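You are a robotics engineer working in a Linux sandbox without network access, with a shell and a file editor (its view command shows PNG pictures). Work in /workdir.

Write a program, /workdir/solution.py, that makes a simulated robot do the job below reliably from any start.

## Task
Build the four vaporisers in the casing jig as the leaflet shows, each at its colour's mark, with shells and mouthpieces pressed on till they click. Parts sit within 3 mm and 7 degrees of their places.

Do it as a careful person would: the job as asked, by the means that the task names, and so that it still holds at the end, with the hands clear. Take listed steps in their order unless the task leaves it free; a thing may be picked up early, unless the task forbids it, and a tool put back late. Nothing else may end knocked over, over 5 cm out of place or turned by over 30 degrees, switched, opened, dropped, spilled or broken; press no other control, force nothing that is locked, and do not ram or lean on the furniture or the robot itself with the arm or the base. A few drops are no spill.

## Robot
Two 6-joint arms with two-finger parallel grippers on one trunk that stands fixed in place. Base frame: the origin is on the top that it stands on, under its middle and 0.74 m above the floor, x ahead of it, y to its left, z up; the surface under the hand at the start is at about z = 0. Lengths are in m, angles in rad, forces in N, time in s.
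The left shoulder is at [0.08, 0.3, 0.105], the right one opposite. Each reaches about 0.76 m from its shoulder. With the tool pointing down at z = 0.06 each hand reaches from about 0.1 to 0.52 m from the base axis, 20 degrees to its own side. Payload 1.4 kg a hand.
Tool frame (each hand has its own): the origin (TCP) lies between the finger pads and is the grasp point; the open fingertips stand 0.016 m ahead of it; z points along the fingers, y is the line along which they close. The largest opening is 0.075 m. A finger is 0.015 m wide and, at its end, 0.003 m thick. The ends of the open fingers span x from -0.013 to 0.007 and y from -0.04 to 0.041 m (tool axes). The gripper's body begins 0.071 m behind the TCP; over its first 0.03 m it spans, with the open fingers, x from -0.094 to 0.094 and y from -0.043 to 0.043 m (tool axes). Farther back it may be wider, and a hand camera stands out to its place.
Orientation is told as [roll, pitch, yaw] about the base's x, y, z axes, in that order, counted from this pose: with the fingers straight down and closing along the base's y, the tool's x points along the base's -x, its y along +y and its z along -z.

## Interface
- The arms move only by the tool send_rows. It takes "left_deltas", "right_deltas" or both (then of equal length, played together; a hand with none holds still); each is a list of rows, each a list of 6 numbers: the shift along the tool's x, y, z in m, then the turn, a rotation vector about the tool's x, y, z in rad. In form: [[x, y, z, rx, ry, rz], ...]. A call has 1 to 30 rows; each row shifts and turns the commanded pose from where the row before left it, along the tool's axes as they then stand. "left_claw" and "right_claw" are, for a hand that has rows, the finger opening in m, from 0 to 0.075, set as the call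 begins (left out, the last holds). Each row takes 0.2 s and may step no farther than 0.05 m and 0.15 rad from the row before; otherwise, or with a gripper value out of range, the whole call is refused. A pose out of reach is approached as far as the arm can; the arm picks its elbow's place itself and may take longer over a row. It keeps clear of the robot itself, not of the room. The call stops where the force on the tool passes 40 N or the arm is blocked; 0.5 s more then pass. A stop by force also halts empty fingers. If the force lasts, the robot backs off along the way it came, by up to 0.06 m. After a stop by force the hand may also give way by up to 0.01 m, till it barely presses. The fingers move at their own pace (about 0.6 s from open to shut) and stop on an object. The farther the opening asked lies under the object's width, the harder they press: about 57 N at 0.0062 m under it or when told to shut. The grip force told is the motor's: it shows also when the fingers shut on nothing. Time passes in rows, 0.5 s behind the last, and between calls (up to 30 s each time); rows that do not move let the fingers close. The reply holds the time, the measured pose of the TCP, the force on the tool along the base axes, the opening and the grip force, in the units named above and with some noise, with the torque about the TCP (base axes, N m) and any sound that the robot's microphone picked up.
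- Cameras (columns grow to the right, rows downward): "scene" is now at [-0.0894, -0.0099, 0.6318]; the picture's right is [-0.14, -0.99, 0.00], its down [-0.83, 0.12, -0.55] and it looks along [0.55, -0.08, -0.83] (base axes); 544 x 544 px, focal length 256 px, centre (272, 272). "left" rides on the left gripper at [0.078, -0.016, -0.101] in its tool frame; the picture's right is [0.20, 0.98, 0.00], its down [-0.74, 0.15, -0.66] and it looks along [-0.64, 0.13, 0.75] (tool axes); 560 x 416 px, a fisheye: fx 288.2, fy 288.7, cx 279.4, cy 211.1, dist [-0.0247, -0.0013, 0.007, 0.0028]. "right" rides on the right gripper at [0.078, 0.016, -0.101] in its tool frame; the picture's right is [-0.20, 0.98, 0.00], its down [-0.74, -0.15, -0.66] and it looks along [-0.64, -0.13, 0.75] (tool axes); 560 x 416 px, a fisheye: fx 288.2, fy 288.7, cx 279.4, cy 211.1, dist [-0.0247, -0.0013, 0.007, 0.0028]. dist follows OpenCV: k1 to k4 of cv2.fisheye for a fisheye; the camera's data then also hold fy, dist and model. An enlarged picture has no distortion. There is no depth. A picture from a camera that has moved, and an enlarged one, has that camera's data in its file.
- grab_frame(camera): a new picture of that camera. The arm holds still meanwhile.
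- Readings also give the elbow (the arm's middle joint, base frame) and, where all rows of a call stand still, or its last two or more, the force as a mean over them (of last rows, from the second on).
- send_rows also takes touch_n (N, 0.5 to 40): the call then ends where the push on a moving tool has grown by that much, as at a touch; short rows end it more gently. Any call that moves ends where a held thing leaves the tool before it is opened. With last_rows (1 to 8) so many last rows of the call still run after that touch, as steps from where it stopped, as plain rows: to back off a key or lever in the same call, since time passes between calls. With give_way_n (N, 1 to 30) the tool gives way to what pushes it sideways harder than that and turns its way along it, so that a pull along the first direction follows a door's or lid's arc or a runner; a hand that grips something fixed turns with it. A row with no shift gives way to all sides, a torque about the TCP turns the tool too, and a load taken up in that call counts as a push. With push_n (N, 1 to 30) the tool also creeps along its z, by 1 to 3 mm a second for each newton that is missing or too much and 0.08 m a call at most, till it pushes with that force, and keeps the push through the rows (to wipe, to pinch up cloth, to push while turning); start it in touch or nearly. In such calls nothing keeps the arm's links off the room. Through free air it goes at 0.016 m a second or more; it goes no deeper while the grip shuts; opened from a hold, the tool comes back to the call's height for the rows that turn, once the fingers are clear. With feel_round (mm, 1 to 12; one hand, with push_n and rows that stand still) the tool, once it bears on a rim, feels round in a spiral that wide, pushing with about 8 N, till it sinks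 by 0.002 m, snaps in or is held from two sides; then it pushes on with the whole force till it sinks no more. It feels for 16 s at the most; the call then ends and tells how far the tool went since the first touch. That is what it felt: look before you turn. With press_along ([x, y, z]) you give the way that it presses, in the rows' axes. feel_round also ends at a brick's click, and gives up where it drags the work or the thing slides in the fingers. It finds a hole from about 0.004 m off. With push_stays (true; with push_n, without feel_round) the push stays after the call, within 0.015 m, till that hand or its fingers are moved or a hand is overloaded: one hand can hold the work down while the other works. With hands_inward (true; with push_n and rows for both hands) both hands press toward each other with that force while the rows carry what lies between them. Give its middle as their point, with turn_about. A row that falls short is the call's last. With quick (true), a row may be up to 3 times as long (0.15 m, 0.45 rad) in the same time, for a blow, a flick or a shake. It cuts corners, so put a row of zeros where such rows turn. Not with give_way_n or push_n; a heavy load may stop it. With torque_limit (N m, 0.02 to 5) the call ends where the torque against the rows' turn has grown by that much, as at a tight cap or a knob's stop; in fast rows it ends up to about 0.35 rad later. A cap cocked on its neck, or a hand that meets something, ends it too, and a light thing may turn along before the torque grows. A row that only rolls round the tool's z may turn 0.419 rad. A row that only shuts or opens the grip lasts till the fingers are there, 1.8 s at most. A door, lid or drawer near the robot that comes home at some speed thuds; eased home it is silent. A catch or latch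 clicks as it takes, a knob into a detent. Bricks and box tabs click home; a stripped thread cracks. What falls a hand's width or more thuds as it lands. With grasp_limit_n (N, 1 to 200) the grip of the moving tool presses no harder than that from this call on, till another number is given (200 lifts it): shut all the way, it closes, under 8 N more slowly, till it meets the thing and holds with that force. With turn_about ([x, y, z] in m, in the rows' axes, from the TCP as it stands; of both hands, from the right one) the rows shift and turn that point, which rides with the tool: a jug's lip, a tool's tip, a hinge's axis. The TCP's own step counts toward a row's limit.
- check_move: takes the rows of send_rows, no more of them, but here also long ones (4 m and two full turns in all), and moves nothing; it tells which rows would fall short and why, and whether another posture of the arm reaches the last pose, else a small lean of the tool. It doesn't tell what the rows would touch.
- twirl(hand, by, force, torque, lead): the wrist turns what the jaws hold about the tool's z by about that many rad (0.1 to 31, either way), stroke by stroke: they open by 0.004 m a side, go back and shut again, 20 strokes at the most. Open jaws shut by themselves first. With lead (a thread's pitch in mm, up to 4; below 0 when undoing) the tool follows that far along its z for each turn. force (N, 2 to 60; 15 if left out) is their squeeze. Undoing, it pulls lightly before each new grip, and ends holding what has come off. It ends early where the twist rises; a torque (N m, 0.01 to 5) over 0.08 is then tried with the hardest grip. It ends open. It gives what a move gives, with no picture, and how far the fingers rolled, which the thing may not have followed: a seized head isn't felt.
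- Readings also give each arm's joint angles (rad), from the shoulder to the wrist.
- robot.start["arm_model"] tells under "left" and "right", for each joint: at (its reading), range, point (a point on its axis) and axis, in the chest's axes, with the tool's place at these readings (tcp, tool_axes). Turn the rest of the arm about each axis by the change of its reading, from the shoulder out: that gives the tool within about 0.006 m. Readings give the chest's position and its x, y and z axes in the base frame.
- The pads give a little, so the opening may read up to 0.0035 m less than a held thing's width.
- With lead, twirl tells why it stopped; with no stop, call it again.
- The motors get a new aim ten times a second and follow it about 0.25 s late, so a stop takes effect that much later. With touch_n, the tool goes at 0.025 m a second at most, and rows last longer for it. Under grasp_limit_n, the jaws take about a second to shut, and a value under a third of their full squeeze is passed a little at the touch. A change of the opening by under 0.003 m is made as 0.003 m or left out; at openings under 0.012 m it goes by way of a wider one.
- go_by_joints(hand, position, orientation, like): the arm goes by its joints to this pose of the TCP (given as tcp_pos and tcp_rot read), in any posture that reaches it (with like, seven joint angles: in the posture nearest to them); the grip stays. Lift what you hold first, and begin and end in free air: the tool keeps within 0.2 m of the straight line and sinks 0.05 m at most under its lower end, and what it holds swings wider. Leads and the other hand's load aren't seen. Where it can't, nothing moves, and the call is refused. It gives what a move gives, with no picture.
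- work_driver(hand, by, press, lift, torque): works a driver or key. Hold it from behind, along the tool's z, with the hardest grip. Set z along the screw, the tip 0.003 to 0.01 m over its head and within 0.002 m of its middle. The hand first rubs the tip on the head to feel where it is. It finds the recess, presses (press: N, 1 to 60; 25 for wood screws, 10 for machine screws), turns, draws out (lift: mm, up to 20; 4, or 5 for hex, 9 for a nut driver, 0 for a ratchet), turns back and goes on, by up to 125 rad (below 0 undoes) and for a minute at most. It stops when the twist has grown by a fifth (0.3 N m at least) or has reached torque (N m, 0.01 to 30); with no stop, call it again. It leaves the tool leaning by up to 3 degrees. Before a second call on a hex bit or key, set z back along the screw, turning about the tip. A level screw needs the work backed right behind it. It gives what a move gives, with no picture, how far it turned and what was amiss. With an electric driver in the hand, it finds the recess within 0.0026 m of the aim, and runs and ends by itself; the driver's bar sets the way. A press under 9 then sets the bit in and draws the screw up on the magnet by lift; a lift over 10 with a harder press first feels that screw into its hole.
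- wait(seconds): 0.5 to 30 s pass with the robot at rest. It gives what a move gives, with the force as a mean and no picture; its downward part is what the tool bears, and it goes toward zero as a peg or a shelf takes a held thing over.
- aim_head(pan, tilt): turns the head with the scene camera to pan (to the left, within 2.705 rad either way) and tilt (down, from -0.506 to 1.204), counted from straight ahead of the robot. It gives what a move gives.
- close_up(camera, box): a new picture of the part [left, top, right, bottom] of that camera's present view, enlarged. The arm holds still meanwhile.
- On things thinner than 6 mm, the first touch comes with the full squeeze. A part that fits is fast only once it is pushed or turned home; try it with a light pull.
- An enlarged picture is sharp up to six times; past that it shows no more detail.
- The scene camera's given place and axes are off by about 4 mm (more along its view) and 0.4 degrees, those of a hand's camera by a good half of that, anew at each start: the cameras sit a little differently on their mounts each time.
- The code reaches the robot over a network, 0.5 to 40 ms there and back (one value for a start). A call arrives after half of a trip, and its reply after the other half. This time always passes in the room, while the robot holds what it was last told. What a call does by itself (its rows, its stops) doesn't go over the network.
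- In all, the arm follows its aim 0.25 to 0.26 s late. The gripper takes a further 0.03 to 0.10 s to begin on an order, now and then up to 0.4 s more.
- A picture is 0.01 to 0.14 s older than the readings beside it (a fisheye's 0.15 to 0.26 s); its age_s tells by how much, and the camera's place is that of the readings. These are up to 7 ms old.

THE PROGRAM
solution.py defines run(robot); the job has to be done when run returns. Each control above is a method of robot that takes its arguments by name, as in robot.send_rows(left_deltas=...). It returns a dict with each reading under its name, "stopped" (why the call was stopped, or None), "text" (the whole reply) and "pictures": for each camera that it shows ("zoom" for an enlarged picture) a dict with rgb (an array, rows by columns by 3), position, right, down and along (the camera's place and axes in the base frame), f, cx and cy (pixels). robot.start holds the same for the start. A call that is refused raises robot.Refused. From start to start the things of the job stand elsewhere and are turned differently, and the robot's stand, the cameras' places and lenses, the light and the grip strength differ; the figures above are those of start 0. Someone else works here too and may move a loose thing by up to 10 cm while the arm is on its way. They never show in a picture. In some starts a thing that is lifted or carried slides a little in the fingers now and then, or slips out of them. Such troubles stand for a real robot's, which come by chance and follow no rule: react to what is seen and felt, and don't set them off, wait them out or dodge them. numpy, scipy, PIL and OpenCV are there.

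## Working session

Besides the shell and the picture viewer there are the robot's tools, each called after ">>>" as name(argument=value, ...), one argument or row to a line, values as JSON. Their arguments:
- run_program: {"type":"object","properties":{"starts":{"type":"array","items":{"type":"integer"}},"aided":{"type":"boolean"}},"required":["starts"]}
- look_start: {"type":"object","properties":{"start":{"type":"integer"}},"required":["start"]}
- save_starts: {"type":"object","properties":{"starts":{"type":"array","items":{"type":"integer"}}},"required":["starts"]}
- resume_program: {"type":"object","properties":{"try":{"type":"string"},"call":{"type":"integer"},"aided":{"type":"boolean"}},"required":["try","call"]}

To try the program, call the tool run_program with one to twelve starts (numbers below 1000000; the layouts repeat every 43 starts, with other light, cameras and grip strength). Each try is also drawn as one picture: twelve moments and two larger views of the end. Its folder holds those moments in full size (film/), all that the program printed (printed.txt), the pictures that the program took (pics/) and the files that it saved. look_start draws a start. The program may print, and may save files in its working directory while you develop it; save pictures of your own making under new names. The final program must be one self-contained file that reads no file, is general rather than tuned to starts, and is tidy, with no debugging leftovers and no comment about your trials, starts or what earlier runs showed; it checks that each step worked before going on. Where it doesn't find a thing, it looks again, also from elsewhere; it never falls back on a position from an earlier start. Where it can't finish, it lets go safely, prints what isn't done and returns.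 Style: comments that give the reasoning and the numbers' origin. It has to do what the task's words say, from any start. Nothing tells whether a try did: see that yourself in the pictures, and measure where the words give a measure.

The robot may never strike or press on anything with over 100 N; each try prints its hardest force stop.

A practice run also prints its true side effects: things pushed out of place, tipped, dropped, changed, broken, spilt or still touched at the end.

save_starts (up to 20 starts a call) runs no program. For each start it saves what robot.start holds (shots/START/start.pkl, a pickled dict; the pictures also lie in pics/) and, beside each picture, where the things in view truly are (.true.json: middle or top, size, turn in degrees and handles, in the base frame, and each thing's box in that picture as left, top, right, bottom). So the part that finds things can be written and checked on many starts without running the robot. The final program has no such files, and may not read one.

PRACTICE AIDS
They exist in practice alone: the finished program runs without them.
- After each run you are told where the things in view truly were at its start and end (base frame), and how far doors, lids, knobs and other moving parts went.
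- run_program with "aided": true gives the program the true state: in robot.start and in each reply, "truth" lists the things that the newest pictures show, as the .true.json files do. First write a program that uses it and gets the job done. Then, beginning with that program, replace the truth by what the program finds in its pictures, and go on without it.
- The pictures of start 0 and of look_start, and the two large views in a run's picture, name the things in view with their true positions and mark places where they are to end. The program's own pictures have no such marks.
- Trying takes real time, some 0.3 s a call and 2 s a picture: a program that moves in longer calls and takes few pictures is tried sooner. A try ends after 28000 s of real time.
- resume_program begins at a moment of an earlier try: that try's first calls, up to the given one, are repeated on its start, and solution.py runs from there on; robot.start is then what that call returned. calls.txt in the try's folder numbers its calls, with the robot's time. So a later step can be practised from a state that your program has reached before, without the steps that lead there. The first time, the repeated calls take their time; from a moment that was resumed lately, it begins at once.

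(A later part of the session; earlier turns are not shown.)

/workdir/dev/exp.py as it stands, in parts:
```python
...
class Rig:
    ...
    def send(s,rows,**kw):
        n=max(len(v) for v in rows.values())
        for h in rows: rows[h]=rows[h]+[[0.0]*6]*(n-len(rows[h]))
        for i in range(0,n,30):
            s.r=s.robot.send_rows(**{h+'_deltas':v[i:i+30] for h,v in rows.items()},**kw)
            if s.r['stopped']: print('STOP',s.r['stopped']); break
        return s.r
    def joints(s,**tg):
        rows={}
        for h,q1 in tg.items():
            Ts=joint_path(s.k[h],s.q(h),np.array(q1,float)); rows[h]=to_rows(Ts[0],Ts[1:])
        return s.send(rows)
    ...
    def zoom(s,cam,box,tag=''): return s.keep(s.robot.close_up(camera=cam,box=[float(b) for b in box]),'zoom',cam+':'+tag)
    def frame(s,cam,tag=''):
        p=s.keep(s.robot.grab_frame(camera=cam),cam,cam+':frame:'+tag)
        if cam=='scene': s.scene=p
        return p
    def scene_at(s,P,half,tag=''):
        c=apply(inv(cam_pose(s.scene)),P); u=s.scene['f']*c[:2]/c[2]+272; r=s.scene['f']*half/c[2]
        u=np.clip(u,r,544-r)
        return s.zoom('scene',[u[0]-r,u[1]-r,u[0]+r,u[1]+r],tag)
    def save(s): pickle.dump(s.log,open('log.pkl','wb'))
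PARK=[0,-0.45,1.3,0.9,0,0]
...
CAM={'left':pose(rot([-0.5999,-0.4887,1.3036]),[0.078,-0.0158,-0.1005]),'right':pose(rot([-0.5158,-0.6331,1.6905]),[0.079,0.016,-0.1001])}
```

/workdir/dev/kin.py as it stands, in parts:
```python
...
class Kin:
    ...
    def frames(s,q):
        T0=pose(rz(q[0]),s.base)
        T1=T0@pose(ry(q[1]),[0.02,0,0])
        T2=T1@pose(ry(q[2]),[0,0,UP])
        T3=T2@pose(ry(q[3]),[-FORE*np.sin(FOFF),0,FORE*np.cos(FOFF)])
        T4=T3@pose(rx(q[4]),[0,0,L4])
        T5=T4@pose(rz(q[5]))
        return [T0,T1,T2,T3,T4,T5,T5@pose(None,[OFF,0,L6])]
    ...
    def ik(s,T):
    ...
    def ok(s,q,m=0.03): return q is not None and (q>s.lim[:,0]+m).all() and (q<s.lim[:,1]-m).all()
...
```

View /tmp/m.png

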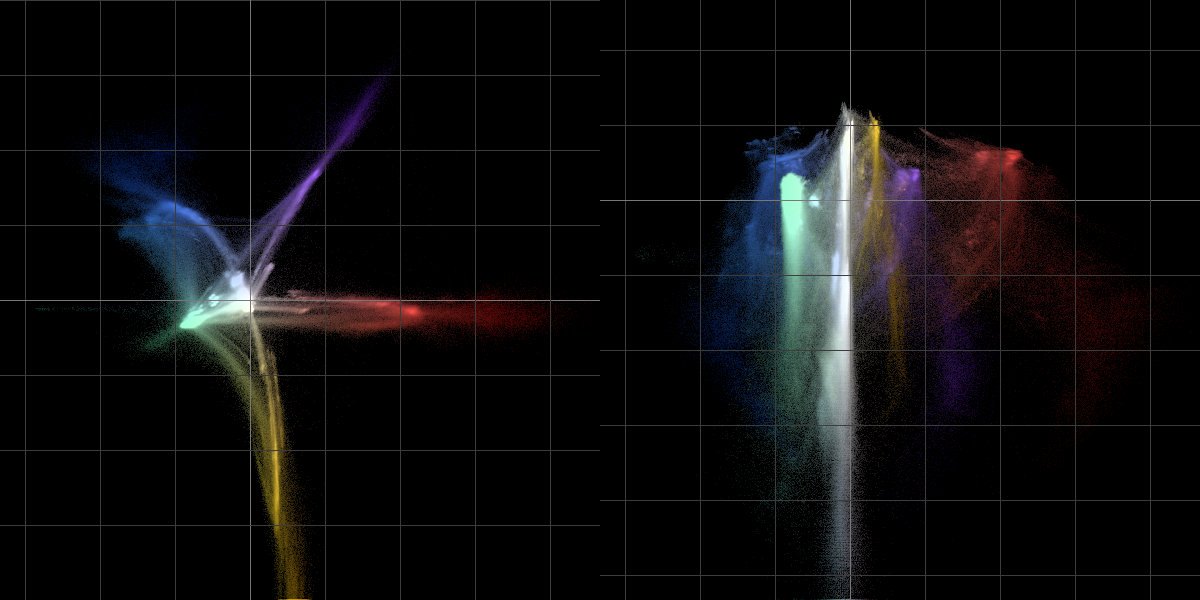

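```bash
mkdir -p /workdir/src; cd /workdir; cat > src/a_geom.py <<'EOF'
import itertools

import cv2
import numpy as np
from scipy.spatial import ConvexHull
from scipy.spatial.transform import Rotation

# ---------------------------------------------------------------------------
# Geometry. Poses are 4x4 matrices; lengths in m, angles in rad.
# ---------------------------------------------------------------------------
MM = 0.001
DEG = np.pi / 180
UP = np.array([0.0, 0.0, 1.0])
DOWN = np.diag([-1.0, 1.0, -1.0])  # the tool's axes at roll = pitch = yaw = 0


def norm(v):
    return float(np.sqrt(np.dot(v, v)))


def unit(v):
    return v / (np.linalg.norm(v, axis=-1, keepdims=True) + 1e-12)


def wrap(angle, period=2 * np.pi):
    return (angle + period / 2) % period - period / 2


def skew(v):
    return np.array([[0, -v[2], v[1]], [v[2], 0, -v[0]], [-v[1], v[0], 0]])


def rot(v):
    """Rotation matrix of a rotation vector."""
    return cv2.Rodrigues(np.array(v, float))[0]


def rotvec(R):
    return Rotation.from_matrix(R).as_rotvec()


def rx(a):
    c, s = np.cos(a), np.sin(a)
    return np.array([[1, 0, 0], [0, c, -s], [0, s, c]])


def ry(a):
    c, s = np.cos(a), np.sin(a)
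    return np.array([[c, 0, s], [0, 1, 0], [-s, 0, c]])


def rz(a):
    c, s = np.cos(a), np.sin(a)
    return np.array([[c, -s, 0], [s, c, 0], [0, 0, 1]])


def pose(R=None, p=(0, 0, 0)):
    T = np.eye(4)
    if R is not None:
        T[:3, :3] = R
    T[:3, 3] = p
    return T


def shift(x=0.0, y=0.0, z=0.0):
    return pose(None, (x, y, z))


def inv(T):
    return pose(T[:3, :3].T, -T[:3, :3].T @ T[:3, 3])


def apply(T, P):
    return np.asarray(P) @ T[:3, :3].T + T[:3, 3]


def nudge(T, d):
    """T shifted by d[:3] and turned about its own origin by d[3:], both in the outer axes."""
    return pose(rot(d[3:]) @ T[:3, :3], T[:3, 3] + d[:3])


def gap(A, B):
    """The nudge that takes pose A to pose B."""
    return np.r_[B[:3, 3] - A[:3, 3], rotvec(B[:3, :3] @ A[:3, :3].T)]


def turn6(R):
    """R as it acts on a nudge."""
    return np.kron(np.eye(2), R)


def spread(shifts, turns, R=None):
    """Covariance of a nudge from its deviations in mm and degrees, along the axes R."""
    S = np.diag(np.r_[np.ones(3) * shifts * MM, np.ones(3) * turns * DEG] ** 2)
    return S if R is None else turn6(R) @ S @ turn6(R).T


def ramp(x, lo, hi):
    return np.clip((x - lo) / (hi - lo), 0, 1)
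EOF
cat > src/b_shape.py <<'EOF'
from a_geom import *  # DEV


# ---------------------------------------------------------------------------
# Shapes: every thing is a union of painted convex pieces.
# ---------------------------------------------------------------------------
BENCH, RED, YELLOW, BLUE, PURPLE, WHITE, BLACK, LIGHT, MIXED = range(9)
COLOURS = {RED: "red", YELLOW: "yellow", BLUE: "blue", PURPLE: "purple"}


def ring(z, length, width, radius=0.0, x=0.0, y=0.0):
    """Corner points (m) of a rounded rectangle given in mm."""
    arc = np.linspace(0, np.pi / 2, 7 if radius > 4.5 else 4 if radius > 0 else 1)
    points = []
    for k, (sx, sy) in enumerate(((1, 1), (-1, 1), (-1, -1), (1, -1))):
        for a in arc + k * np.pi / 2:
            points.append((x + sx * (length / 2 - radius) + radius * np.cos(a),
                           y + sy * (width / 2 - radius) + radius * np.sin(a), z))
    return np.array(points) * MM


def along_edges(A, B, spacing):
    """Evenly spaced points on the segments A-B, with the index of each one's segment."""
    counts = np.maximum(1, np.round(np.linalg.norm(B - A, axis=1) / spacing)).astype(int)
    index = np.repeat(np.arange(len(A)), counts)
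    part = np.concatenate([(np.arange(n) + 0.5) / n for n in counts])[:, None]
    return A[index] + part * (B - A)[index], index


class Piece:
    """The convex hull of some points."""

    def __init__(self, paint, *points):
        self.paint = paint
        hull = ConvexHull(np.vstack(points))
        self.corners = hull.points[hull.vertices]
        self.planes = np.unique(hull.equations.round(6), axis=0)
        normals = hull.equations[:, :3]
        edges = [(*np.delete(hull.simplices[i], k), i, j)
                 for i, row in enumerate(hull.neighbors) for k, j in enumerate(row)
                 if i < j and normals[i] @ normals[j] < 0.9995]
        a, b, i, j = np.array(edges).T
        self.edges = hull.points[a], hull.points[b], normals[i], normals[j]


class Shape:
    """Pieces, and points on their edges that a picture can be searched for.

    Rims are rings on the surface, such as the mouth of a hollow; they only help to
    tell one way up from another.
    """

    def __init__(self, pieces, rims=(), spacing=2 * MM):
        self.pieces = pieces
        self.corners = np.vstack([p.corners for p in pieces])
        self.low, self.high = self.corners.min(0), self.corners.max(0)
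        self.centre = (self.low + self.high) / 2
        self.radius = np.linalg.norm(self.corners - self.centre, axis=1).max()
        edges = [p.edges for p in pieces]
        for points, facing in rims:
            normal = np.tile(UP * facing, (len(points), 1))
            edges.append((points, np.roll(points, 1, 0), normal, normal))
        A, B, n1, n2 = (np.vstack(column) for column in zip(*edges))
        self.points, i = along_edges(A, B, spacing)
        self.tangents, self.n1, self.n2 = unit(B - A)[i], n1[i], n2[i]
        bend = (self.n1 * self.n2).sum(1)
        self.crease = (bend < 0.8) | (bend > 0.9999)
        self.planes = np.vstack([p.planes for p in pieces])
        self.first = np.cumsum([0] + [len(p.planes) for p in pieces[:-1]])
        self.paints = np.array([p.paint for p in pieces])

    def hit(self, T, rays):
        """Depth and paint where rays from the origin first meet the shape at pose T."""
        eye = inv(T)[:3, 3]
        slope = (rays @ T[:3, :3] @ self.planes[:, :3].T).astype(np.float32)
        height = (self.planes[:, :3] @ eye + self.planes[:, 3]).astype(np.float32)
        t = -height / np.where(np.abs(slope) < 1e-9, np.float32(1e-9), slope)
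        enter = np.maximum.reduceat(np.where(slope < 0, t, -np.inf), self.first, axis=1)
        leave = np.minimum.reduceat(np.where(slope >= 0, t, np.inf), self.first, axis=1)
        enter[(enter > leave) | (enter < 0)] = np.inf
        nearest = enter.argmin(1)
        return enter[np.arange(len(rays)), nearest], self.paints[nearest]

    def distance(self, P):
        """Signed distance of points from the shape; a little too small beside corners."""
        heights = P @ self.planes[:, :3].T + self.planes[:, 3]
        return np.maximum.reduceat(heights, self.first, axis=1).min(1)


def block(paint, z0, z1, *outline, **place):
    return Piece(paint, ring(z0, *outline, **place), ring(z1, *outline, **place))
EOF
cat > src/d_view.py <<'EOF'
from b_shape import *  # DEV


# ---------------------------------------------------------------------------
# Pictures, and the fit of a shape's pose to the edges in one.
# ---------------------------------------------------------------------------
BENCH_RGB = np.array([0.66, 1.0, 0.85])  # the green mat, in the light that makes white white


def white_balance(rgb):
    """Gains that bring the mat in this picture to BENCH_RGB; each camera has its own cast."""
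    x = rgb.reshape(-1, 3).astype(float)
    r, g, b = x.T
    mat = (g > 1.2 * r) & (g > 1.02 * b) & (b > 1.05 * r) & (g > 40)
    return BENCH_RGB / (np.median(x[mat], 0) if mat.sum() > 500 else BENCH_RGB * 120)


def paints_of(colour):
    """How much each balanced colour looks like each paint, from 0 to 1.

    Ratios of the channels hardly change in shade. As (log R/G, log B/G) the mat lies at
    (-0.4, -0.15), red at (1.1, -0.1), yellow at (0.2, -1.3), blue at (-0.55, 0.6), purple
    at (0.45, 0.85) and greys at 0; the ramps lie about halfway between.
    """
    logs = np.log(np.maximum(colour, 0) + np.float32(0.04))
    a, b = logs[..., 0] - logs[..., 1], logs[..., 2] - logs[..., 1]
    light = logs.max(-1)
    red = ramp(a - np.abs(b), 0.15, 0.45)
    yellow = ramp(-b - np.maximum(a, 0), 0.3, 0.6)
    blue = np.minimum(ramp(b - 0.3 * a, 0.22, 0.5), ramp(-a, 0.0, 0.2))
    purple = np.minimum(np.minimum(ramp(b, 0.18, 0.42), ramp(a, -0.1, 0.1)), ramp(b - 0.5 * a, 0, 0.2))
    rest = np.maximum(1 - red - yellow - blue - purple, 0)
    bench = rest * ramp(-a, 0.16, 0.32)
    grey = rest - bench
    return np.stack([bench, red, yellow, blue, purple, grey * ramp(light, -0.75, -0.4),
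                     grey * ramp(-light, 0.1, 0.45), light], -1)


def camera_pose(picture):
    u, _, v = np.linalg.svd(np.array([picture[k] for k in ("right", "down", "along")], float).T)
    return pose(u @ v, picture["position"])


class View:
    """A picture with its camera. `C` is the best guess of the camera's true pose."""

    def __init__(self, picture, gains, C=None):
        self.image = picture["rgb"].astype(np.float32) * gains.astype(np.float32)
        self.size = np.array(self.image.shape[1::-1])
        self.f = np.array([picture["f"], picture.get("fy", picture["f"])])
        self.centre = np.array([picture["cx"], picture["cy"]]) - 0.5  # pixels count from their corner
        self.dist = picture.get("dist")
        self.C = camera_pose(picture) if C is None else C
        self.maps = {}

    def project(self, P):
        """Pixels of points given in the camera's frame."""
        P = np.asarray(P)
        if self.dist is None:
            return P[..., :2] / np.maximum(P[..., 2:], 1e-3) * self.f + self.centre
        r = np.linalg.norm(P[..., :2], axis=-1, keepdims=True) + 1e-12
        t = np.arctan2(r, P[..., 2:])
        t = t * np.polyval([*self.dist[::-1], 1], np.minimum(t, 1.2) ** 2)
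        return P[..., :2] * t / r * self.f + self.centre

    def pixels(self, P):
        return self.project(apply(inv(self.C), P))

    def rays(self, uv):
        xy = (np.asarray(uv, float) - self.centre) / self.f
        if self.dist is not None:
            r = np.linalg.norm(xy, axis=-1, keepdims=True) + 1e-12
            t = r
            for _ in range(3):
                t = r / np.polyval([*self.dist[::-1], 1], np.minimum(t, 1.2) ** 2)
            xy = xy * np.tan(np.minimum(t, 1.5)) / r
        return unit(np.concatenate([xy, np.ones_like(xy[..., :1])], -1))

    def on_plane(self, uv, z):
        d = self.rays(uv) @ self.C[:3, :3].T
        return self.C[:3, 3] + d * (z - self.C[2, 3]) / d[..., 2:]

    def inside(self, uv, margin=0):
        return ((uv >= margin) & (uv <= self.size - 1 - margin)).all(-1)

    def sample(self, uv):
        return cv2.remap(self.image, uv.astype(np.float32), None, cv2.INTER_LINEAR,
                         borderMode=cv2.BORDER_REPLICATE)

    def paint_map(self, step):
        """Paints of the picture shrunk `step` times."""
        if step not in self.maps:
            small = cv2.resize(self.image, None, fx=1 / step, fy=1 / step, interpolation=cv2.INTER_AREA)
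            self.maps[step] = paints_of(small if step > 1 else cv2.GaussianBlur(small, (0, 0), 0.7))
        return self.maps[step]


class Outline:
    """The edge points of a shape at pose T (camera frame) that the picture should show.

    Two rays, just either side of each point, tell which paints meet there, and whether
    one of the `others` (shape, pose) hides it. `key` is the paint whose map should step
    down along the normal where `sign` is 1, up where it is -1; `sign` 0 marks a mere crease.
    """

    def __init__(self, view, shape, T, others=(), most=260, creases=False):
        eye = inv(T)[:3, 3]
        sight = unit(eye - shape.points)
        f1, f2 = (shape.n1 * sight).sum(1), (shape.n2 * sight).sum(1)
        chosen = np.flatnonzero((f1 * f2 < 0) | ((f1 > 0) & (f2 > 0) & shape.crease))
        P = apply(T, shape.points[chosen])
        chosen = chosen[view.inside(view.project(P), 4) & (P[:, 2] > 0.02)]
        if len(chosen) > 2 * most:
            chosen = chosen[np.linspace(0, len(chosen) - 1, 2 * most).astype(int)]
        P = apply(T, shape.points[chosen])
        uv, depth = view.project(P), np.linalg.norm(P, axis=1)
        run = unit(view.project(P + 1e-4 * shape.tangents[chosen] @ T[:3, :3].T) - uv)
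        normal = run[:, ::-1] * (1, -1)
        aside = np.maximum(1.5, 0.35 * MM * view.f[0] / depth)[:, None] * normal
        rays = view.rays(np.vstack([uv - aside, uv + aside]))
        own, paint = shape.hit(T, rays)
        paint[np.isinf(own)] = BENCH
        met, depths = own.copy(), np.tile(depth, 2)
        for other, pose_ in others:
            centre = apply(pose_, other.centre)
            near = np.flatnonzero(np.linalg.norm(np.cross(rays, centre), axis=1) < other.radius)
            if len(near):
                t, p = other.hit(pose_, rays[near])
                closer = t < met[near]
                met[near[closer]], paint[near[closer]] = t[closer], p[closer]
        hidden = (met < depths - 4 * MM) & ((met < own) | np.tile((own < depths - 4 * MM).reshape(2, -1).all(0), 2))
        hidden |= (own == met) & (met < depths - 4 * MM) & np.roll(np.isinf(own), len(P)) & np.tile(f1[chosen] * f2[chosen] > 0, 2)
        before, after = paint.reshape(2, -1)
        seen = ~hidden.reshape(2, -1).any(0) & np.isfinite(own).reshape(2, -1).any(0)
        seen &= (before != MIXED) & (after != MIXED)
        # The more telling of the two paints is the key: a colour before white before black.
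        rank = np.array([0, 3, 3, 3, 3, 2, 1, 0, 0])
        mine = np.isfinite(own).reshape(2, -1) * 0.5
        first = rank[before] + mine[0] >= rank[after] + mine[1]
        key, sign = np.where(first, before, after), np.where(first, 1, -1)
        key[(before + after == WHITE + BLACK) & (key == WHITE)] = LIGHT
        sign[before == after] = 0
        keep = np.flatnonzero(seen & ((sign != 0) | creases))
        self.points, self.uv, self.normal = shape.points[chosen[keep]], uv[keep], normal[keep]
        self.key, self.sign = key[keep], sign[keep]
        self.view = view

    def __len__(self):
        return len(self.points)

    def move(self, T):
        self.uv = self.view.project(apply(T, self.points))

    def search(self, reach):
        """Offset (px) along each normal to the best edge within reach, and its strength."""
        w = 2 if reach < 5 else int(2 + reach / 5)
        s = np.arange(-reach - w - 1, reach + w + 2)
        line = self.uv[:, None] + s[None, :, None] * self.normal[:, None]
        side = self.normal[:, None, ::-1] * (1, -1)
        colour = sum(self.view.sample(line + k * side) for k in (-1, 0, 1)) / 3
        n = np.arange(len(self))
        level = paints_of(colour)[n, :, self.key]
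        total = np.cumsum(np.pad(level, ((0, 0), (1, 0))), 1)
        at = np.arange(w + 1, len(s) - w - 1)
        step = (total[:, at] - total[:, at - w] - total[:, at + w + 1] + total[:, at + 1]) / w
        step = np.minimum(step * self.sign[:, None] * np.where(self.key == LIGHT, 1.6, 1)[:, None], 1)
        logs = np.log(np.maximum(colour, 0) + 0.1)
        plain = np.minimum(3.5 * np.abs(logs[:, at + 1] - logs[:, at - 1]).max(2), 1)
        step = np.where(self.sign[:, None] == 0, plain, step) * self.view.inside(line[:, at], 1)
        best = (step * np.exp(-0.5 * (s[at] / (reach + 1.0)) ** 2)).argmax(1)
        strength, i = step[n, best], at[best]
        # The paint maps are not linear in a blurred edge; its true place is where the
        # colour itself changes fastest.
        window = colour[n[:, None], i[:, None] + np.arange(-3, 4)]
        change = np.diff(window, axis=1) @ unit(window[:, -1] - window[:, 0])[..., None]
        weight = np.maximum(change[..., 0] - 0.4 * change.max(1), 0) + 1e-9
        return s[i] + weight @ np.arange(-2.5, 3) / weight.sum(1), strength

    def slide(self, reach, spread_px=None):
        """The shift of the whole outline (px) that suits the paint maps best, and how well."""
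        step = int(np.clip(round(reach / 16), 1, 6))
        maps = self.view.paint_map(step)
        use = np.flatnonzero(self.sign)[::max(1, len(self) // 120)]
        k = np.arange(-(reach // step), reach // step + 1, dtype=np.int32)
        du, dv = (g.ravel() for g in np.meshgrid(k, k))
        score = 0
        for way in (-1, 1):
            u, v = np.round((self.uv[use] + 0.5) / step - 0.5 + way * 1.6 * self.normal[use]).astype(np.int32).T
            values = maps[np.clip(v[:, None] + dv, 0, maps.shape[0] - 1),
                          np.clip(u[:, None] + du, 0, maps.shape[1] - 1), self.key[use, None]]
            score = score - way * self.sign[use, None] * values
        score = np.clip(score, -1, 1).mean(0)
        best = (score - 0.05 * (du * du + dv * dv) * (step / reach) ** 2).argmax()
        return np.array([du[best], dv[best]]) * step, score[best]


class Fit:
    """Pose T of a shape in the camera's frame, from a guess with covariance `prior`.

    `support` is the share of its outline that is found on an edge, `info` what the picture
    alone tells about the pose (inverse covariance), `count` the number of points in view.
    """

    def __init__(self, view, shape, guess, prior, others=(), slack=3 * MM, start=None, most=260):
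        self.T = guess.copy() if start is None else start.copy()
        self.support, self.count, self.info, self.pull = 0.0, 0, np.zeros((6, 6)), np.zeros(6)
        middle = apply(self.T, shape.centre)
        depth = norm(middle) if shape.radius < 0.06 else max(0.6 * norm(middle), 0.1)
        scale = view.f[0] / depth
        reach = int(np.clip(slack * scale, 3, 100))
        if reach > 14:
            outline = Outline(view, shape, self.T, others, most)
            if len(outline) < 12:
                return
            duv = outline.slide(reach)[0]
            uv = outline.uv.mean(0)
            distance = np.linalg.norm(apply(self.T, outline.points), axis=1).mean()
            self.T[:3, 3] += (view.rays(uv + duv) - view.rays(uv)) * distance
            reach = int(np.clip(reach / 3, 10, 20))
        belief = np.linalg.inv(prior)
        reaches = [reach] * 2 + [r for r in (12, 8, 5) if r < reach] + [3, 3]
        for k, reach in enumerate(reaches):
            if k % 2 == 0 or k == len(reaches) - 1:
                outline = Outline(view, shape, self.T, others, most)
            if len(outline) < 12:
                return
            outline.move(self.T)
            offset, strength = outline.search(reach)
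            target = outline.uv + offset[:, None] * outline.normal
            found = ramp(strength, 0.2, 0.5)
            for width in (0.6, 0.35, 0.25):
                P = apply(self.T, outline.points)
                uv = view.project(P)
                slope = np.stack([((view.project(P + 1e-5 * e) - uv) * outline.normal).sum(1)
                                  for e in np.eye(3)], 1) / 1e-5
                J = np.hstack([slope, np.cross(P - self.T[:3, 3], slope)])
                miss = ((target - uv) * outline.normal).sum(1)
                soft = max(reach * width, 0.2 * MM * scale)
                weight = found / (1 + (miss / soft) ** 2) ** 2
                # Neighbouring points share their errors: count them as 40 independent ones,
                # each off by the blur (0.35 px) and the model's own error (0.1 mm).
                weight *= min(1, 40 / len(miss)) / (0.35 ** 2 + (0.1 * MM * scale) ** 2 + 0.1 * (reach - 3))
                self.info, pull = (J.T * weight) @ J, (J.T * weight) @ miss
                step = np.linalg.solve(self.info + belief, pull + belief @ gap(self.T, guess))
                self.T = nudge(self.T, step)
                self.pull = pull - self.info @ step
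        self.count = len(outline)
        self.support = float((found * (np.abs(miss) < max(1.5, 0.45 * MM * scale))).mean())
        self.outline, self.miss, self.found = outline, miss, found
EOF
cat > src/c_parts.py <<'EOF'
from b_shape import *  # DEV

JIG_P = dict(pitch=62., plate_l=262., plate_w=68., plate_y=-6., top=6., nest_l=52., nest_w=38., nest_r=5., nest_h=5., mark_l=36., mark_w=14., mark_y=-30.)
def make_jig(p=JIG_P):
    pieces=[block(WHITE,0,p['top'],p['plate_l'],p['plate_w'],y=p['plate_y'])]
    for k,c in enumerate(COLOURS):
        x=(k-1.5)*p['pitch']
        pieces.append(block(BLACK,p['top'],p['top']+p['nest_h'],p['nest_l'],p['nest_w'],p['nest_r'],x=x))
        pieces.append(block(c,p['top']-0.1,p['top']+0.1,p['mark_l'],p['mark_w'],x=x,y=p['mark_y']))
    return Shape(pieces,spacing=3*MM)
JIG=make_jig()
EOF
cat > src/e_find.py <<'EOF'
from c_parts import *  # DEV
from d_view import *  # DEV


def find_jig(view):
    """The jig's pose from a picture of the bench, or None."""
    cell = 3 * MM
    x, y = np.meshgrid(np.arange(0.1, 0.5, cell), np.arange(-0.55, 0.55, cell), indexing="ij")
    uv = view.pixels(np.stack([x, y, np.full_like(x, 6 * MM)], -1))
    flat = paints_of(view.sample(uv)) * view.inside(uv)[..., None]
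    best = (0, None)
    for yaw in np.arange(-120, -59, 3) * DEG:
        score = 0
        for k, colour in enumerate(COLOURS):
            for paint, across, size in ((colour, -30, (3, 9)), (BLACK, 16, (2, 12)), (BLACK, -16, (2, 12))):
                d = rz(yaw) @ [(k - 1.5) * 62 * MM, across * MM, 0] / cell
                mean = cv2.blur(flat[..., paint], size[::-1])
                moved = cv2.warpAffine(mean, np.float32([[1, 0, -d[1]], [0, 1, -d[0]]]), mean.shape[::-1])
                score = score + moved * (1 if paint == colour else 0.25)
        at = np.unravel_index(score.argmax(), score.shape)
        best = max(best, (score[at], (x[at], y[at], yaw)), key=lambda b: b[0])
    if best[0] < 2.2:
        return None
    x, y, yaw = best[1]
    return pose(rz(yaw), (x, y, 0))
EOF
cat > dev/viz.py <<'EOF'
import sys; sys.path.insert(0,'/workdir/src')
from e_find import *
import pickle,glob,time
np.set_printoptions(precision=4,suppress=True,linewidth=200)
def show(view,items,scale=1,crop=None,gain=130):
    im=np.clip(view.image*gain,0,255).astype('u1')[...,::-1]
    im=cv2.resize(im,None,fx=scale,fy=scale,interpolation=cv2.INTER_CUBIC)
    for it in items:
        o=it if isinstance(it,Outline) else Outline(view,it[0],it[1],it[2] if len(it)>2 else (),most=600,creases=True)
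        for (u,v),sg in zip(o.uv,o.sign):
            cv2.circle(im,(int((u+.5)*scale*16-8),int((v+.5)*scale*16-8)),12,(255,0,255) if sg else (255,255,0),-1,cv2.LINE_AA,4)
    if crop is not None: im=im[int(crop[1]*scale):int(crop[3]*scale),int(crop[0]*scale):int(crop[2]*scale)]
    return np.ascontiguousarray(im)
def sheet(ims,cols=3,out='/tmp/m.png',labels=None,size=None):
    if size: ims=[cv2.resize(i,None,fx=size/max(i.shape[:2]),fy=size/max(i.shape[:2]),interpolation=cv2.INTER_AREA) for i in ims]
    h=max(i.shape[0] for i in ims);w=max(i.shape[1] for i in ims); rows=(len(ims)+cols-1)//cols
    W=np.zeros((h*rows,w*min(cols,len(ims)),3),'u1')
    for k,i in enumerate(ims):
        y,x=(k//cols)*h,(k%cols)*w; W[y:y+i.shape[0],x:x+i.shape[1]]=i
        if labels: cv2.putText(W,str(labels[k]),(x+4,y+16),0,0.5,(255,255,255),1,cv2.LINE_AA)
    cv2.imwrite(out,W)
def load(d): return pickle.load(open(glob.glob(f'/workdir/runs/{d}*/log.pkl')[0] if '/' not in d else d,'rb'))
EOF
cat > /tmp/t.py <<'EOF'
import sys; sys.path.insert(0,'dev')
from viz import *
ims=[]
for f in sorted(glob.glob('runs/004*/log.pkl')):
    L=load(f); g=white_balance(L[2]['rgb']); v=View(L[0],g); t=time.time(); J=find_jig(v); t1=time.time()
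    p=max(L[1:],key=lambda p:(lambda v:v.inside(v.pixels(apply(J,JIG.points))).mean())(View(p,g)))
    v=View(p,g); Ci=inv(v.C)
    F=Fit(v,JIG,Ci@J,spread([10,10,5],[0.5,0.5,3],Ci[:3,:3]),slack=8*MM); T=v.C@F.T
    print(f[5:17],J[:2,3],T[:3,3],rotvec(T[:3,:3])/DEG,round(F.support,2),F.count,round(t1-t,2),round(time.time()-t1,2))
    c=v.pixels(T[:3,3]); ims.append(show(v,[F.outline],2,[0,max(0,c[1]-70),544,c[1]+90]))
sheet(ims[:4],1)
EOF
python3 /tmp/t.py
```

```text
004_start0/l [ 0.253 -0.061] [ 0.2538 -0.0607 -0.0041] [  0.4619  -0.4733 -89.8727] 0.95 419 0.1 0.09
004_start1/l [ 0.307 -0.007] [ 0.306  -0.0081  0.0014] [  0.7606  -0.6801 -90.3029] 0.9 420 0.1 0.09
004_start10/ [0.304 0.035] [0.3004 0.0363 0.0057] [  0.5651  -0.6135 -89.7924] 0.86 426 0.14 0.12
004_start11/ [ 0.25  -0.013] [ 0.2495 -0.0134  0.0005] [  0.5668  -0.5591 -90.4239] 0.96 423 0.13 0.08
004_start12/ [0.307 0.089] [0.3014 0.0881 0.0075] [  0.6717  -0.4747 -89.7466] 0.95 416 0.1 0.09
004_start13/ [ 0.259 -0.109] [ 0.2541 -0.1075  0.0114] [  0.6992  -0.7117 -89.7981] 0.96 425 0.1 0.08
004_start14/ [0.298 0.092] [ 0.3     0.0929 -0.0018] [  0.3373  -0.476  -89.9435] 0.85 423 0.1 0.1
004_start2/l [0.31  0.041] [0.3059 0.0427 0.0059] [  0.7939  -0.6526 -89.6913] 0.82 427 0.1 0.09
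004_start3/l [ 0.304 -0.205] [ 0.3019 -0.207  -0.0001] [  0.9355  -0.3008 -89.7374] 0.85 414 0.1 0.09
004_start5/l [ 0.313 -0.217] [ 0.304  -0.2097  0.015 ] [  1.0042  -0.8554 -90.0042] 0.83 414 0.09 0.08
004_start6/l [0.253 0.041] [ 0.2522  0.0406 -0.0001] [  0.5852  -0.6744 -89.7749] 0.95 425 0.09 0.09
004_start7/l [0.301 0.095] [0.2984 0.093  0.0029] [  0.6209  -0.3454 -90.0539] 0.95 423 0.1 0.09
```

View /tmp/m.png

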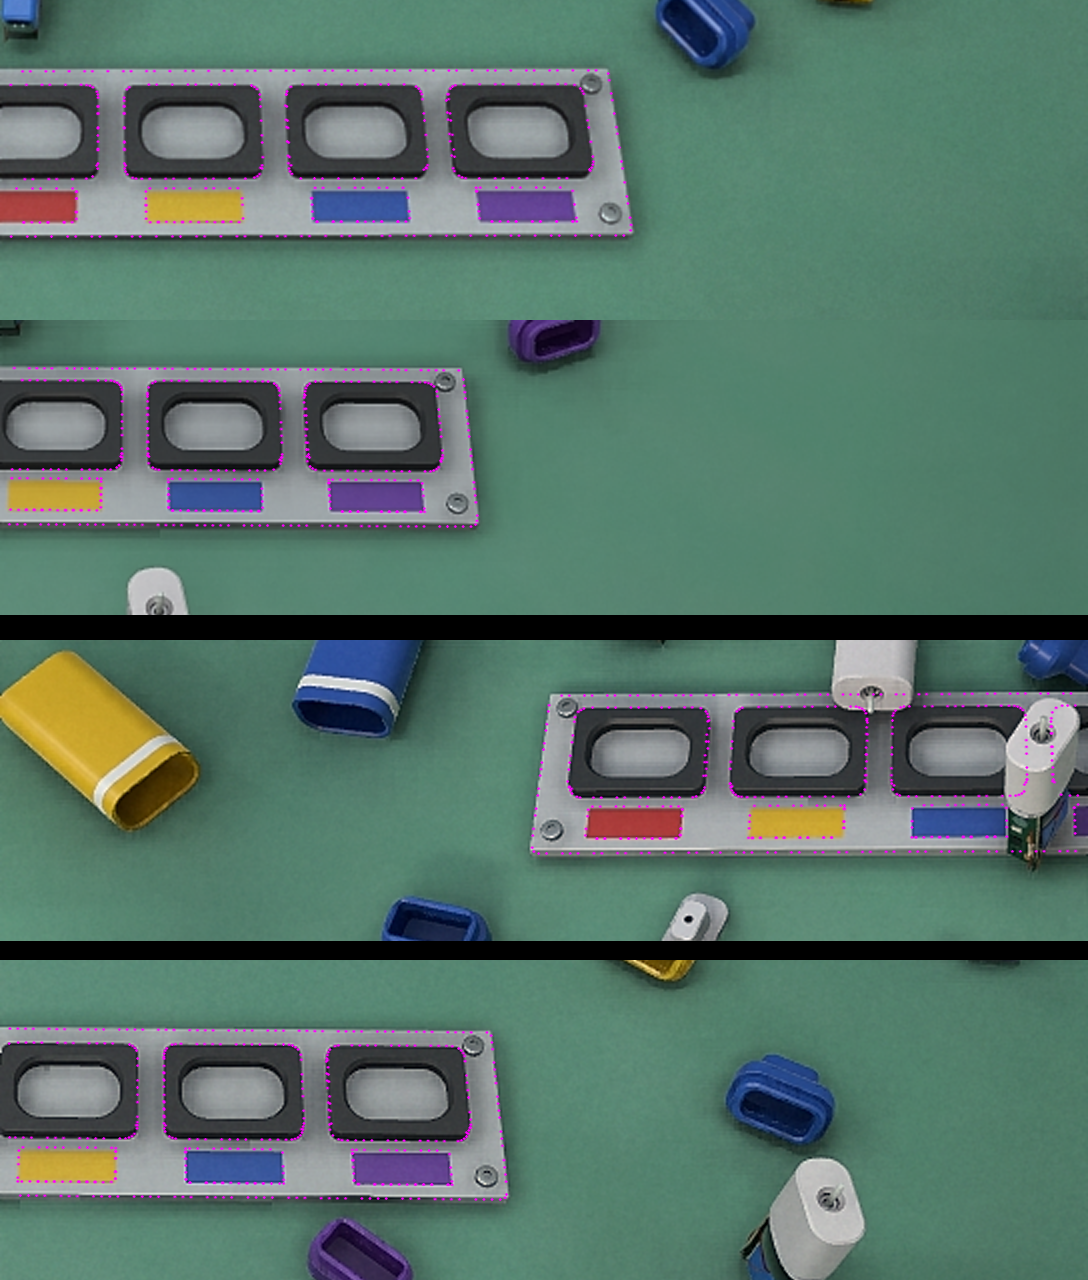

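```bash
cd /workdir
cat >> dev/exp.py <<'EOF'
sys_path=__import__('sys').path; sys_path.insert(0,'/workdir/src')
GP=np.array([[x,y,z,r] for x,y,z,r in [(0,.04,.01,.01),(0,-.04,.01,.01),(-.09,.05,-.065,.015),(-.09,-.05,-.065,.015),(0,.05,-.065,.015),(0,-.05,-.065,.015),(.085,0,-.105,.03),(-.044,0,-.12,.04),(-.044,0,-.166,.055),(-.04,.045,-.03,.015),(-.04,-.045,-.03,.015)]])
def safe(k,q,J,zmin=0.115):
    F=k.frames(q); P=np.vstack([apply(F[6],GP[:,:3]),F[3][:3,3],F[2][:3,3]]); r=np.r_[GP[:,3],0.05,0.05]
    if (P[:,2]-r<zmin).any() or (P[:,0]+r>J[0,3]+0.19+0.2*(P[:,2]-0.05)).any(): return False
    if (np.hypot(P[:,0]+0.02,P[:,1])-r<0.07).any(): return False
    if ((P[:,1]+r>J[1,3]+0.27)&(P[:,2]-r<0.19)&(P[:,0]>0.15)).any() or (P[:,1]-r<J[1,3]-0.45).any(): return False
    if (P[:,1]*k.side<-0.2).any(): return False
    return np.hypot(*(F[4][:2,3]-k.base[:2]))>0.09 and abs(q[4])<1.2
def jig_box(C,J,shape,pad=0.03):
    c=apply(inv(C)@J,shape.corners); th=np.arctan2(np.hypot(c[:,0],c[:,1]),c[:,2]); d=c[:,:2]/np.hypot(c[:,0],c[:,1])[:,None]
    u=np.array([279.4,211.1])+288.2*(th*(1-0.0247*th*th))[:,None]*d
    return u
EOF
cat > solution.py <<'EOF'
import sys; sys.path.insert(0,'/workdir/dev')
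from exp import *
import e_find as V
def run(robot):
    g=Rig(robot); rng=np.random.default_rng(1)
    g.joints(left=PARK,right=PARK)
    g.r=robot.aim_head(pan=0.0,tilt=1.05); p=g.frame('scene')
    J=V.find_jig(V.View(p,V.white_balance(p['rgb'][200:350,200:350])))
    g.scene_at(J[:3,3],0.15,'jig')
    for x in (0.13,0.42):
        for y in (-0.28,0,0.28): g.scene_at([x,y+J[1,3],0],0.17,'tile')
    for h in ('right','left'):
        k=g.k[h]; n=0; tries=0
        while n<30 and tries<200000:
            tries+=1
            P=np.array([rng.uniform(0.1,0.45),rng.uniform(-0.1,0.5)*k.side+rng.uniform(0,1)*J[1,3],rng.uniform(0.12,0.2)])
            a=rng.uniform(0,6.28); T=pose(rot(rng.uniform(0,0.9)*np.array([np.cos(a),np.sin(a),0]))@rz(rng.uniform(-3.14,3.14))@DOWN,P)
            q=k.ik(T)
            if not k.ok(q,0.06) or not safe(k,q,J): continue
            u=jig_box(T@CAM[h],J,V.JIG)
            if (u<20).any() or (u[:,0]>540).any() or (u[:,1]>300).any() or np.ptp(u,axis=0).max()<170: continue
            q0=g.q(h)
            if np.abs(q-q0).max()>2.2 or not all(safe(k,q0+(q-q0)*s,J,0.105) for s in np.linspace(0.1,1,12)): continue
            g.joints(**{h:q}); g.send({h:[[0]*6]})
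            u=jig_box(g.T(h)@CAM[h],J,V.JIG); lo=np.maximum(u.min(0)-30,0); hi=np.minimum(u.max(0)+30,[560,416])
            p=g.zoom(h,[lo[0],lo[1],hi[0],hi[1]],'cal'); p['qt']=q; p['q0']=q0; n+=1
            if n%6==0: g.frame(h,'cal')
        for w in (0.075,0.04,0.02,0.0):
            g.send({h:[[0]*6]*4},**{h+'_claw':w}); g.zoom(h,[170,120,390,340],f'fingers{w}')
        g.send({h:[[0]*6]*2},**{h+'_claw':0.075})
        g.joints(**{h:PARK})
    g.save()
EOF
```

```text
(no output)
```

>>> run_program(
  starts=[0,6,10,11],
)

```text
start 0: the program ran to its end; ended at 221 s after 220 calls; force stops 0; side effects: none; picture: runs/006_start0/film.png
truly, at the start (base frame, m): red end cap middle [0.228, 0.257, 0.009], turned -19.0 degrees; padded core middle [0.332, 0.035, 0.028], turned -4.0 degrees; top seal middle [0.137, 0.041, 0.007], turned 33.0 degrees; yellow end cap middle [0.429, 0.241, 0.009], turned -80.0 degrees; padded core middle [0.496, -0.335, 0.04], turned 162.0 degrees; top seal middle [0.155, -0.162, 0.007], turned -119.0 degrees; blue end cap middle [0.142, -0.107, 0.009], turned -76.0 degrees; top seal middle [0.435, -0.059, 0.007], turned 117.0 degrees; purple end cap middle [0.085, -0.011, 0.009], turned 29.0 degrees; padded core middle [0.072, -0.095, 0.04], turned -180.0 degrees; top seal middle [0.153, -0.255, 0.007], turned 76.0 degrees; red shell middle [0.366, 0.114, 0.012], turned -145.0 degrees; red mouthpiece middle [0.375, -0.23, 0.01], turned 26.0 degrees; yellow shell middle [0.195, 0.197, 0.037], turned -115.0 degrees; yellow mouthpiece middle [0.33, -0.293, 0.01], turned -97.0 degrees; blue shell middle [0.195, 0.12, 0.012], turned -9.0 degrees
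truly, at the end (base frame, m): red end cap middle [0.228, 0.257, 0.009], turned -19.0 degrees; padded core middle [0.332, 0.035, 0.028], turned -4.0 degrees; top seal middle [0.137, 0.041, 0.007], turned 33.0 degrees; yellow end cap middle [0.429, 0.241, 0.009], turned -80.0 degrees; padded core middle [0.496, -0.335, 0.04], turned 162.0 degrees; top seal middle [0.155, -0.162, 0.007], turned -119.0 degrees; blue end cap middle [0.142, -0.107, 0.009], turned -76.0 degrees; padded core middle [0.163, -0.359, 0.04], turned -82.0 degrees; top seal middle [0.435, -0.059, 0.007], turned 117.0 degrees; purple end cap middle [0.085, -0.011, 0.009], turned 29.0 degrees; padded core middle [0.072, -0.095, 0.04], turned -180.0 degrees; top seal middle [0.153, -0.255, 0.007], turned 76.0 degrees; red shell middle [0.366, 0.114, 0.012], turned -145.0 degrees; red mouthpiece middle [0.375, -0.23, 0.01], turned 26.0 degrees; yellow shell middle [0.195, 0.197, 0.037], turned -115.0 degrees; yellow mouthpiece middle [0.33, -0.293, 0.01], turned -97.0 degrees

start 6: the program ran to its end; ended at 214 s after 220 calls; force stops 0; side effects: none; picture: runs/006_start6/film.png
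truly, at the start (base frame, m): red end cap middle [0.163, 0.208, 0.009], turned -56.0 degrees; padded core middle [0.159, 0.116, 0.009], turned -71.0 degrees; top seal middle [0.302, -0.189, 0.007], turned 53.0 degrees; yellow end cap middle [0.098, 0.145, 0.009], turned -92.0 degrees; padded core middle [0.406, -0.15, 0.009], turned -153.0 degrees; top seal middle [-0.001, -0.194, 0.007], turned -3.0 degrees; blue end cap middle [0.304, 0.353, 0.009], turned 66.0 degrees; padded core middle [0.238, -0.359, 0.04], turned 49.0 degrees; top seal middle [0.457, -0.26, 0.007], turned -141.0 degrees; purple end cap middle [0.152, 0.049, 0.009], turned 95.0 degrees; padded core middle [0.124, 0.0, 0.04], turned -7.0 degrees; top seal middle [0.121, -0.137, 0.007], turned -177.0 degrees; red shell middle [0.402, 0.19, 0.012], turned 26.0 degrees; red mouthpiece middle [0.367, -0.148, 0.01], turned 144.0 degrees; yellow shell middle [0.284, 0.256, 0.012], turned 96.0 degrees; yellow mouthpiece middle [0.283, -0.285, 0.015], turned -124.0 degrees
truly, at the end (base frame, m): red end cap middle [0.163, 0.208, 0.009], turned -56.0 degrees; padded core middle [0.159, 0.116, 0.009], turned -71.0 degrees; top seal middle [0.302, -0.189, 0.007], turned 53.0 degrees; yellow end cap middle [0.098, 0.145, 0.009], turned -92.0 degrees; padded core middle [0.406, -0.15, 0.009], turned -153.0 degrees; top seal middle [-0.001, -0.194, 0.007], turned -3.0 degrees; blue end cap middle [0.304, 0.353, 0.009], turned 66.0 degrees; padded core middle [0.238, -0.359, 0.04], turned 49.0 degrees; top seal middle [0.457, -0.26, 0.007], turned -141.0 degrees; purple end cap middle [0.152, 0.049, 0.009], turned 95.0 degrees; padded core middle [0.124, 0.0, 0.04], turned -7.0 degrees; top seal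 middle [0.121, -0.137, 0.007], turned -177.0 degrees; red shell middle [0.402, 0.19, 0.012], turned 26.0 degrees; red mouthpiece middle [0.367, -0.148, 0.01], turned 144.0 degrees; yellow shell middle [0.284, 0.256, 0.012], turned 96.0 degrees; yellow mouthpiece middle [0.283, -0.285, 0.015], turned -124.0 degrees

start 10: the program ran to its end; ended at 210 s after 220 calls; force stops 0; side effects: none; picture: runs/006_start10/film.png
truly, at the start (base frame, m): red end cap middle [0.093, 0.033, 0.009], turned 63.0 degrees; padded core middle [0.368, 0.142, 0.04], turned -96.0 degrees; top seal middle [0.157, -0.03, 0.007], turned 164.0 degrees; yellow end cap middle [0.138, 0.107, 0.009], turned 52.0 degrees; padded core middle [0.072, 0.156, 0.04], turned 133.0 degrees; top seal middle [0.432, -0.149, 0.007], turned 89.0 degrees; blue end cap middle [0.224, 0.202, 0.009], turned 77.0 degrees; padded core middle [0.267, -0.021, 0.046], turned 150.0 degrees; top seal middle [0.199, 0.019, 0.007], turned -73.0 degrees; purple end cap middle [0.49, 0.37, 0.009], turned 21.0 degrees; padded core middle [0.351, 0.042, 0.015], turned 89.0 degrees; top seal middle [0.227, 0.108, 0.007], turned -22.0 degrees; red shell middle [0.477, 0.215, 0.012], turned 164.0 degrees; red mouthpiece middle [0.346, -0.136, 0.01], turned -158.0 degrees; yellow shell middle [0.308, 0.344, 0.012], turned -40.0 degrees; yellow mouthpiece middle [0.484, -0.162, 0.01], turned 100.0 degrees
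truly, at the end (base frame, m): red end cap middle [0.093, 0.033, 0.009], turned 63.0 degrees; padded core middle [0.368, 0.142, 0.04], turned -96.0 degrees; top seal middle [0.157, -0.03, 0.007], turned 164.0 degrees; yellow end cap middle [0.138, 0.107, 0.009], turned 52.0 degrees; padded core middle [0.072, 0.156, 0.04], turned 133.0 degrees; top seal middle [0.432, -0.149, 0.007], turned 89.0 degrees; blue end cap middle [0.224, 0.202, 0.009], turned 77.0 degrees; padded core middle [0.267, -0.021, 0.046], turned 150.0 degrees; top seal middle [0.199, 0.019, 0.007], turned -73.0 degrees; purple end cap middle [0.49, 0.37, 0.009], turned 21.0 degrees; padded core middle [0.351, 0.042, 0.015], turned 89.0 degrees; top seal middle [0.227, 0.108, 0.007], turned -22.0 degrees; red shell middle [0.477, 0.215, 0.012], turned 164.0 degrees; red mouthpiece middle [0.346, -0.136, 0.01], turned -158.0 degrees; yellow shell middle [0.308, 0.344, 0.012], turned -40.0 degrees; yellow mouthpiece middle [0.484, -0.162, 0.01], turned 100.0 degrees

start 11: the program ran to its end; ended at 212 s after 220 calls; force stops 0; side effects: none; picture: runs/006_start11/film.png
truly, at the start (base frame, m): red end cap middle [0.153, 0.065, 0.009], turned -164.0 degrees; padded core middle [0.31, 0.252, 0.04], turned -91.0 degrees; top seal middle [0.097, 0.062, 0.007], turned 79.0 degrees; yellow end cap middle [0.432, -0.008, 0.009], turned 30.0 degrees; padded core middle [0.378, -0.279, 0.04], turned -88.0 degrees; top seal middle [0.286, -0.407, 0.007], turned -67.0 degrees; blue end cap middle [0.001, 0.212, 0.009], turned -103.0 degrees; padded core middle [0.104, -0.149, 0.04], turned -117.0 degrees; top seal middle [0.133, 0.002, 0.007], turned -163.0 degrees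; purple end cap middle [0.182, -0.085, 0.009], turned 51.0 degrees; padded core middle [0.18, -0.233, 0.04], turned 6.0 degrees; top seal middle [0.114, -0.05, 0.007], turned 136.0 degrees; red shell middle [0.395, 0.18, 0.012], turned -26.0 degrees; red mouthpiece middle [0.435, -0.221, 0.01], turned 114.0 degrees; yellow shell middle [0.199, 0.195, 0.012], turned -5.0 degrees; yellow mouthpiece middle [0.327, -0.211, 0.01], turned 55.0 degrees
truly, at the end (base frame, m): red end cap middle [0.153, 0.065, 0.009], turned -164.0 degrees; padded core middle [0.31, 0.252, 0.04], turned -91.0 degrees; top seal middle [0.097, 0.062, 0.007], turned 79.0 degrees; yellow end cap middle [0.432, -0.008, 0.009], turned 30.0 degrees; padded core middle [0.378, -0.279, 0.04], turned -88.0 degrees; top seal middle [0.286, -0.407, 0.007], turned -67.0 degrees; blue end cap middle [0.001, 0.212, 0.009], turned -103.0 degrees; padded core middle [0.104, -0.149, 0.04], turned -117.0 degrees; top seal middle [0.133, 0.002, 0.007], turned -163.0 degrees; purple end cap middle [0.182, -0.085, 0.009], turned 51.0 degrees; padded core middle [0.18, -0.233, 0.04], turned 6.0 degrees; top seal middle [0.114, -0.05, 0.007], turned 136.0 degrees; red shell middle [0.395, 0.18, 0.012], turned -26.0 degrees; red mouthpiece middle [0.435, -0.221, 0.01], turned 114.0 degrees; yellow shell middle [0.199, 0.195, 0.012], turned -5.0 degrees; yellow mouthpiece middle [0.327, -0.211, 0.01], turned 55.0 degrees
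```

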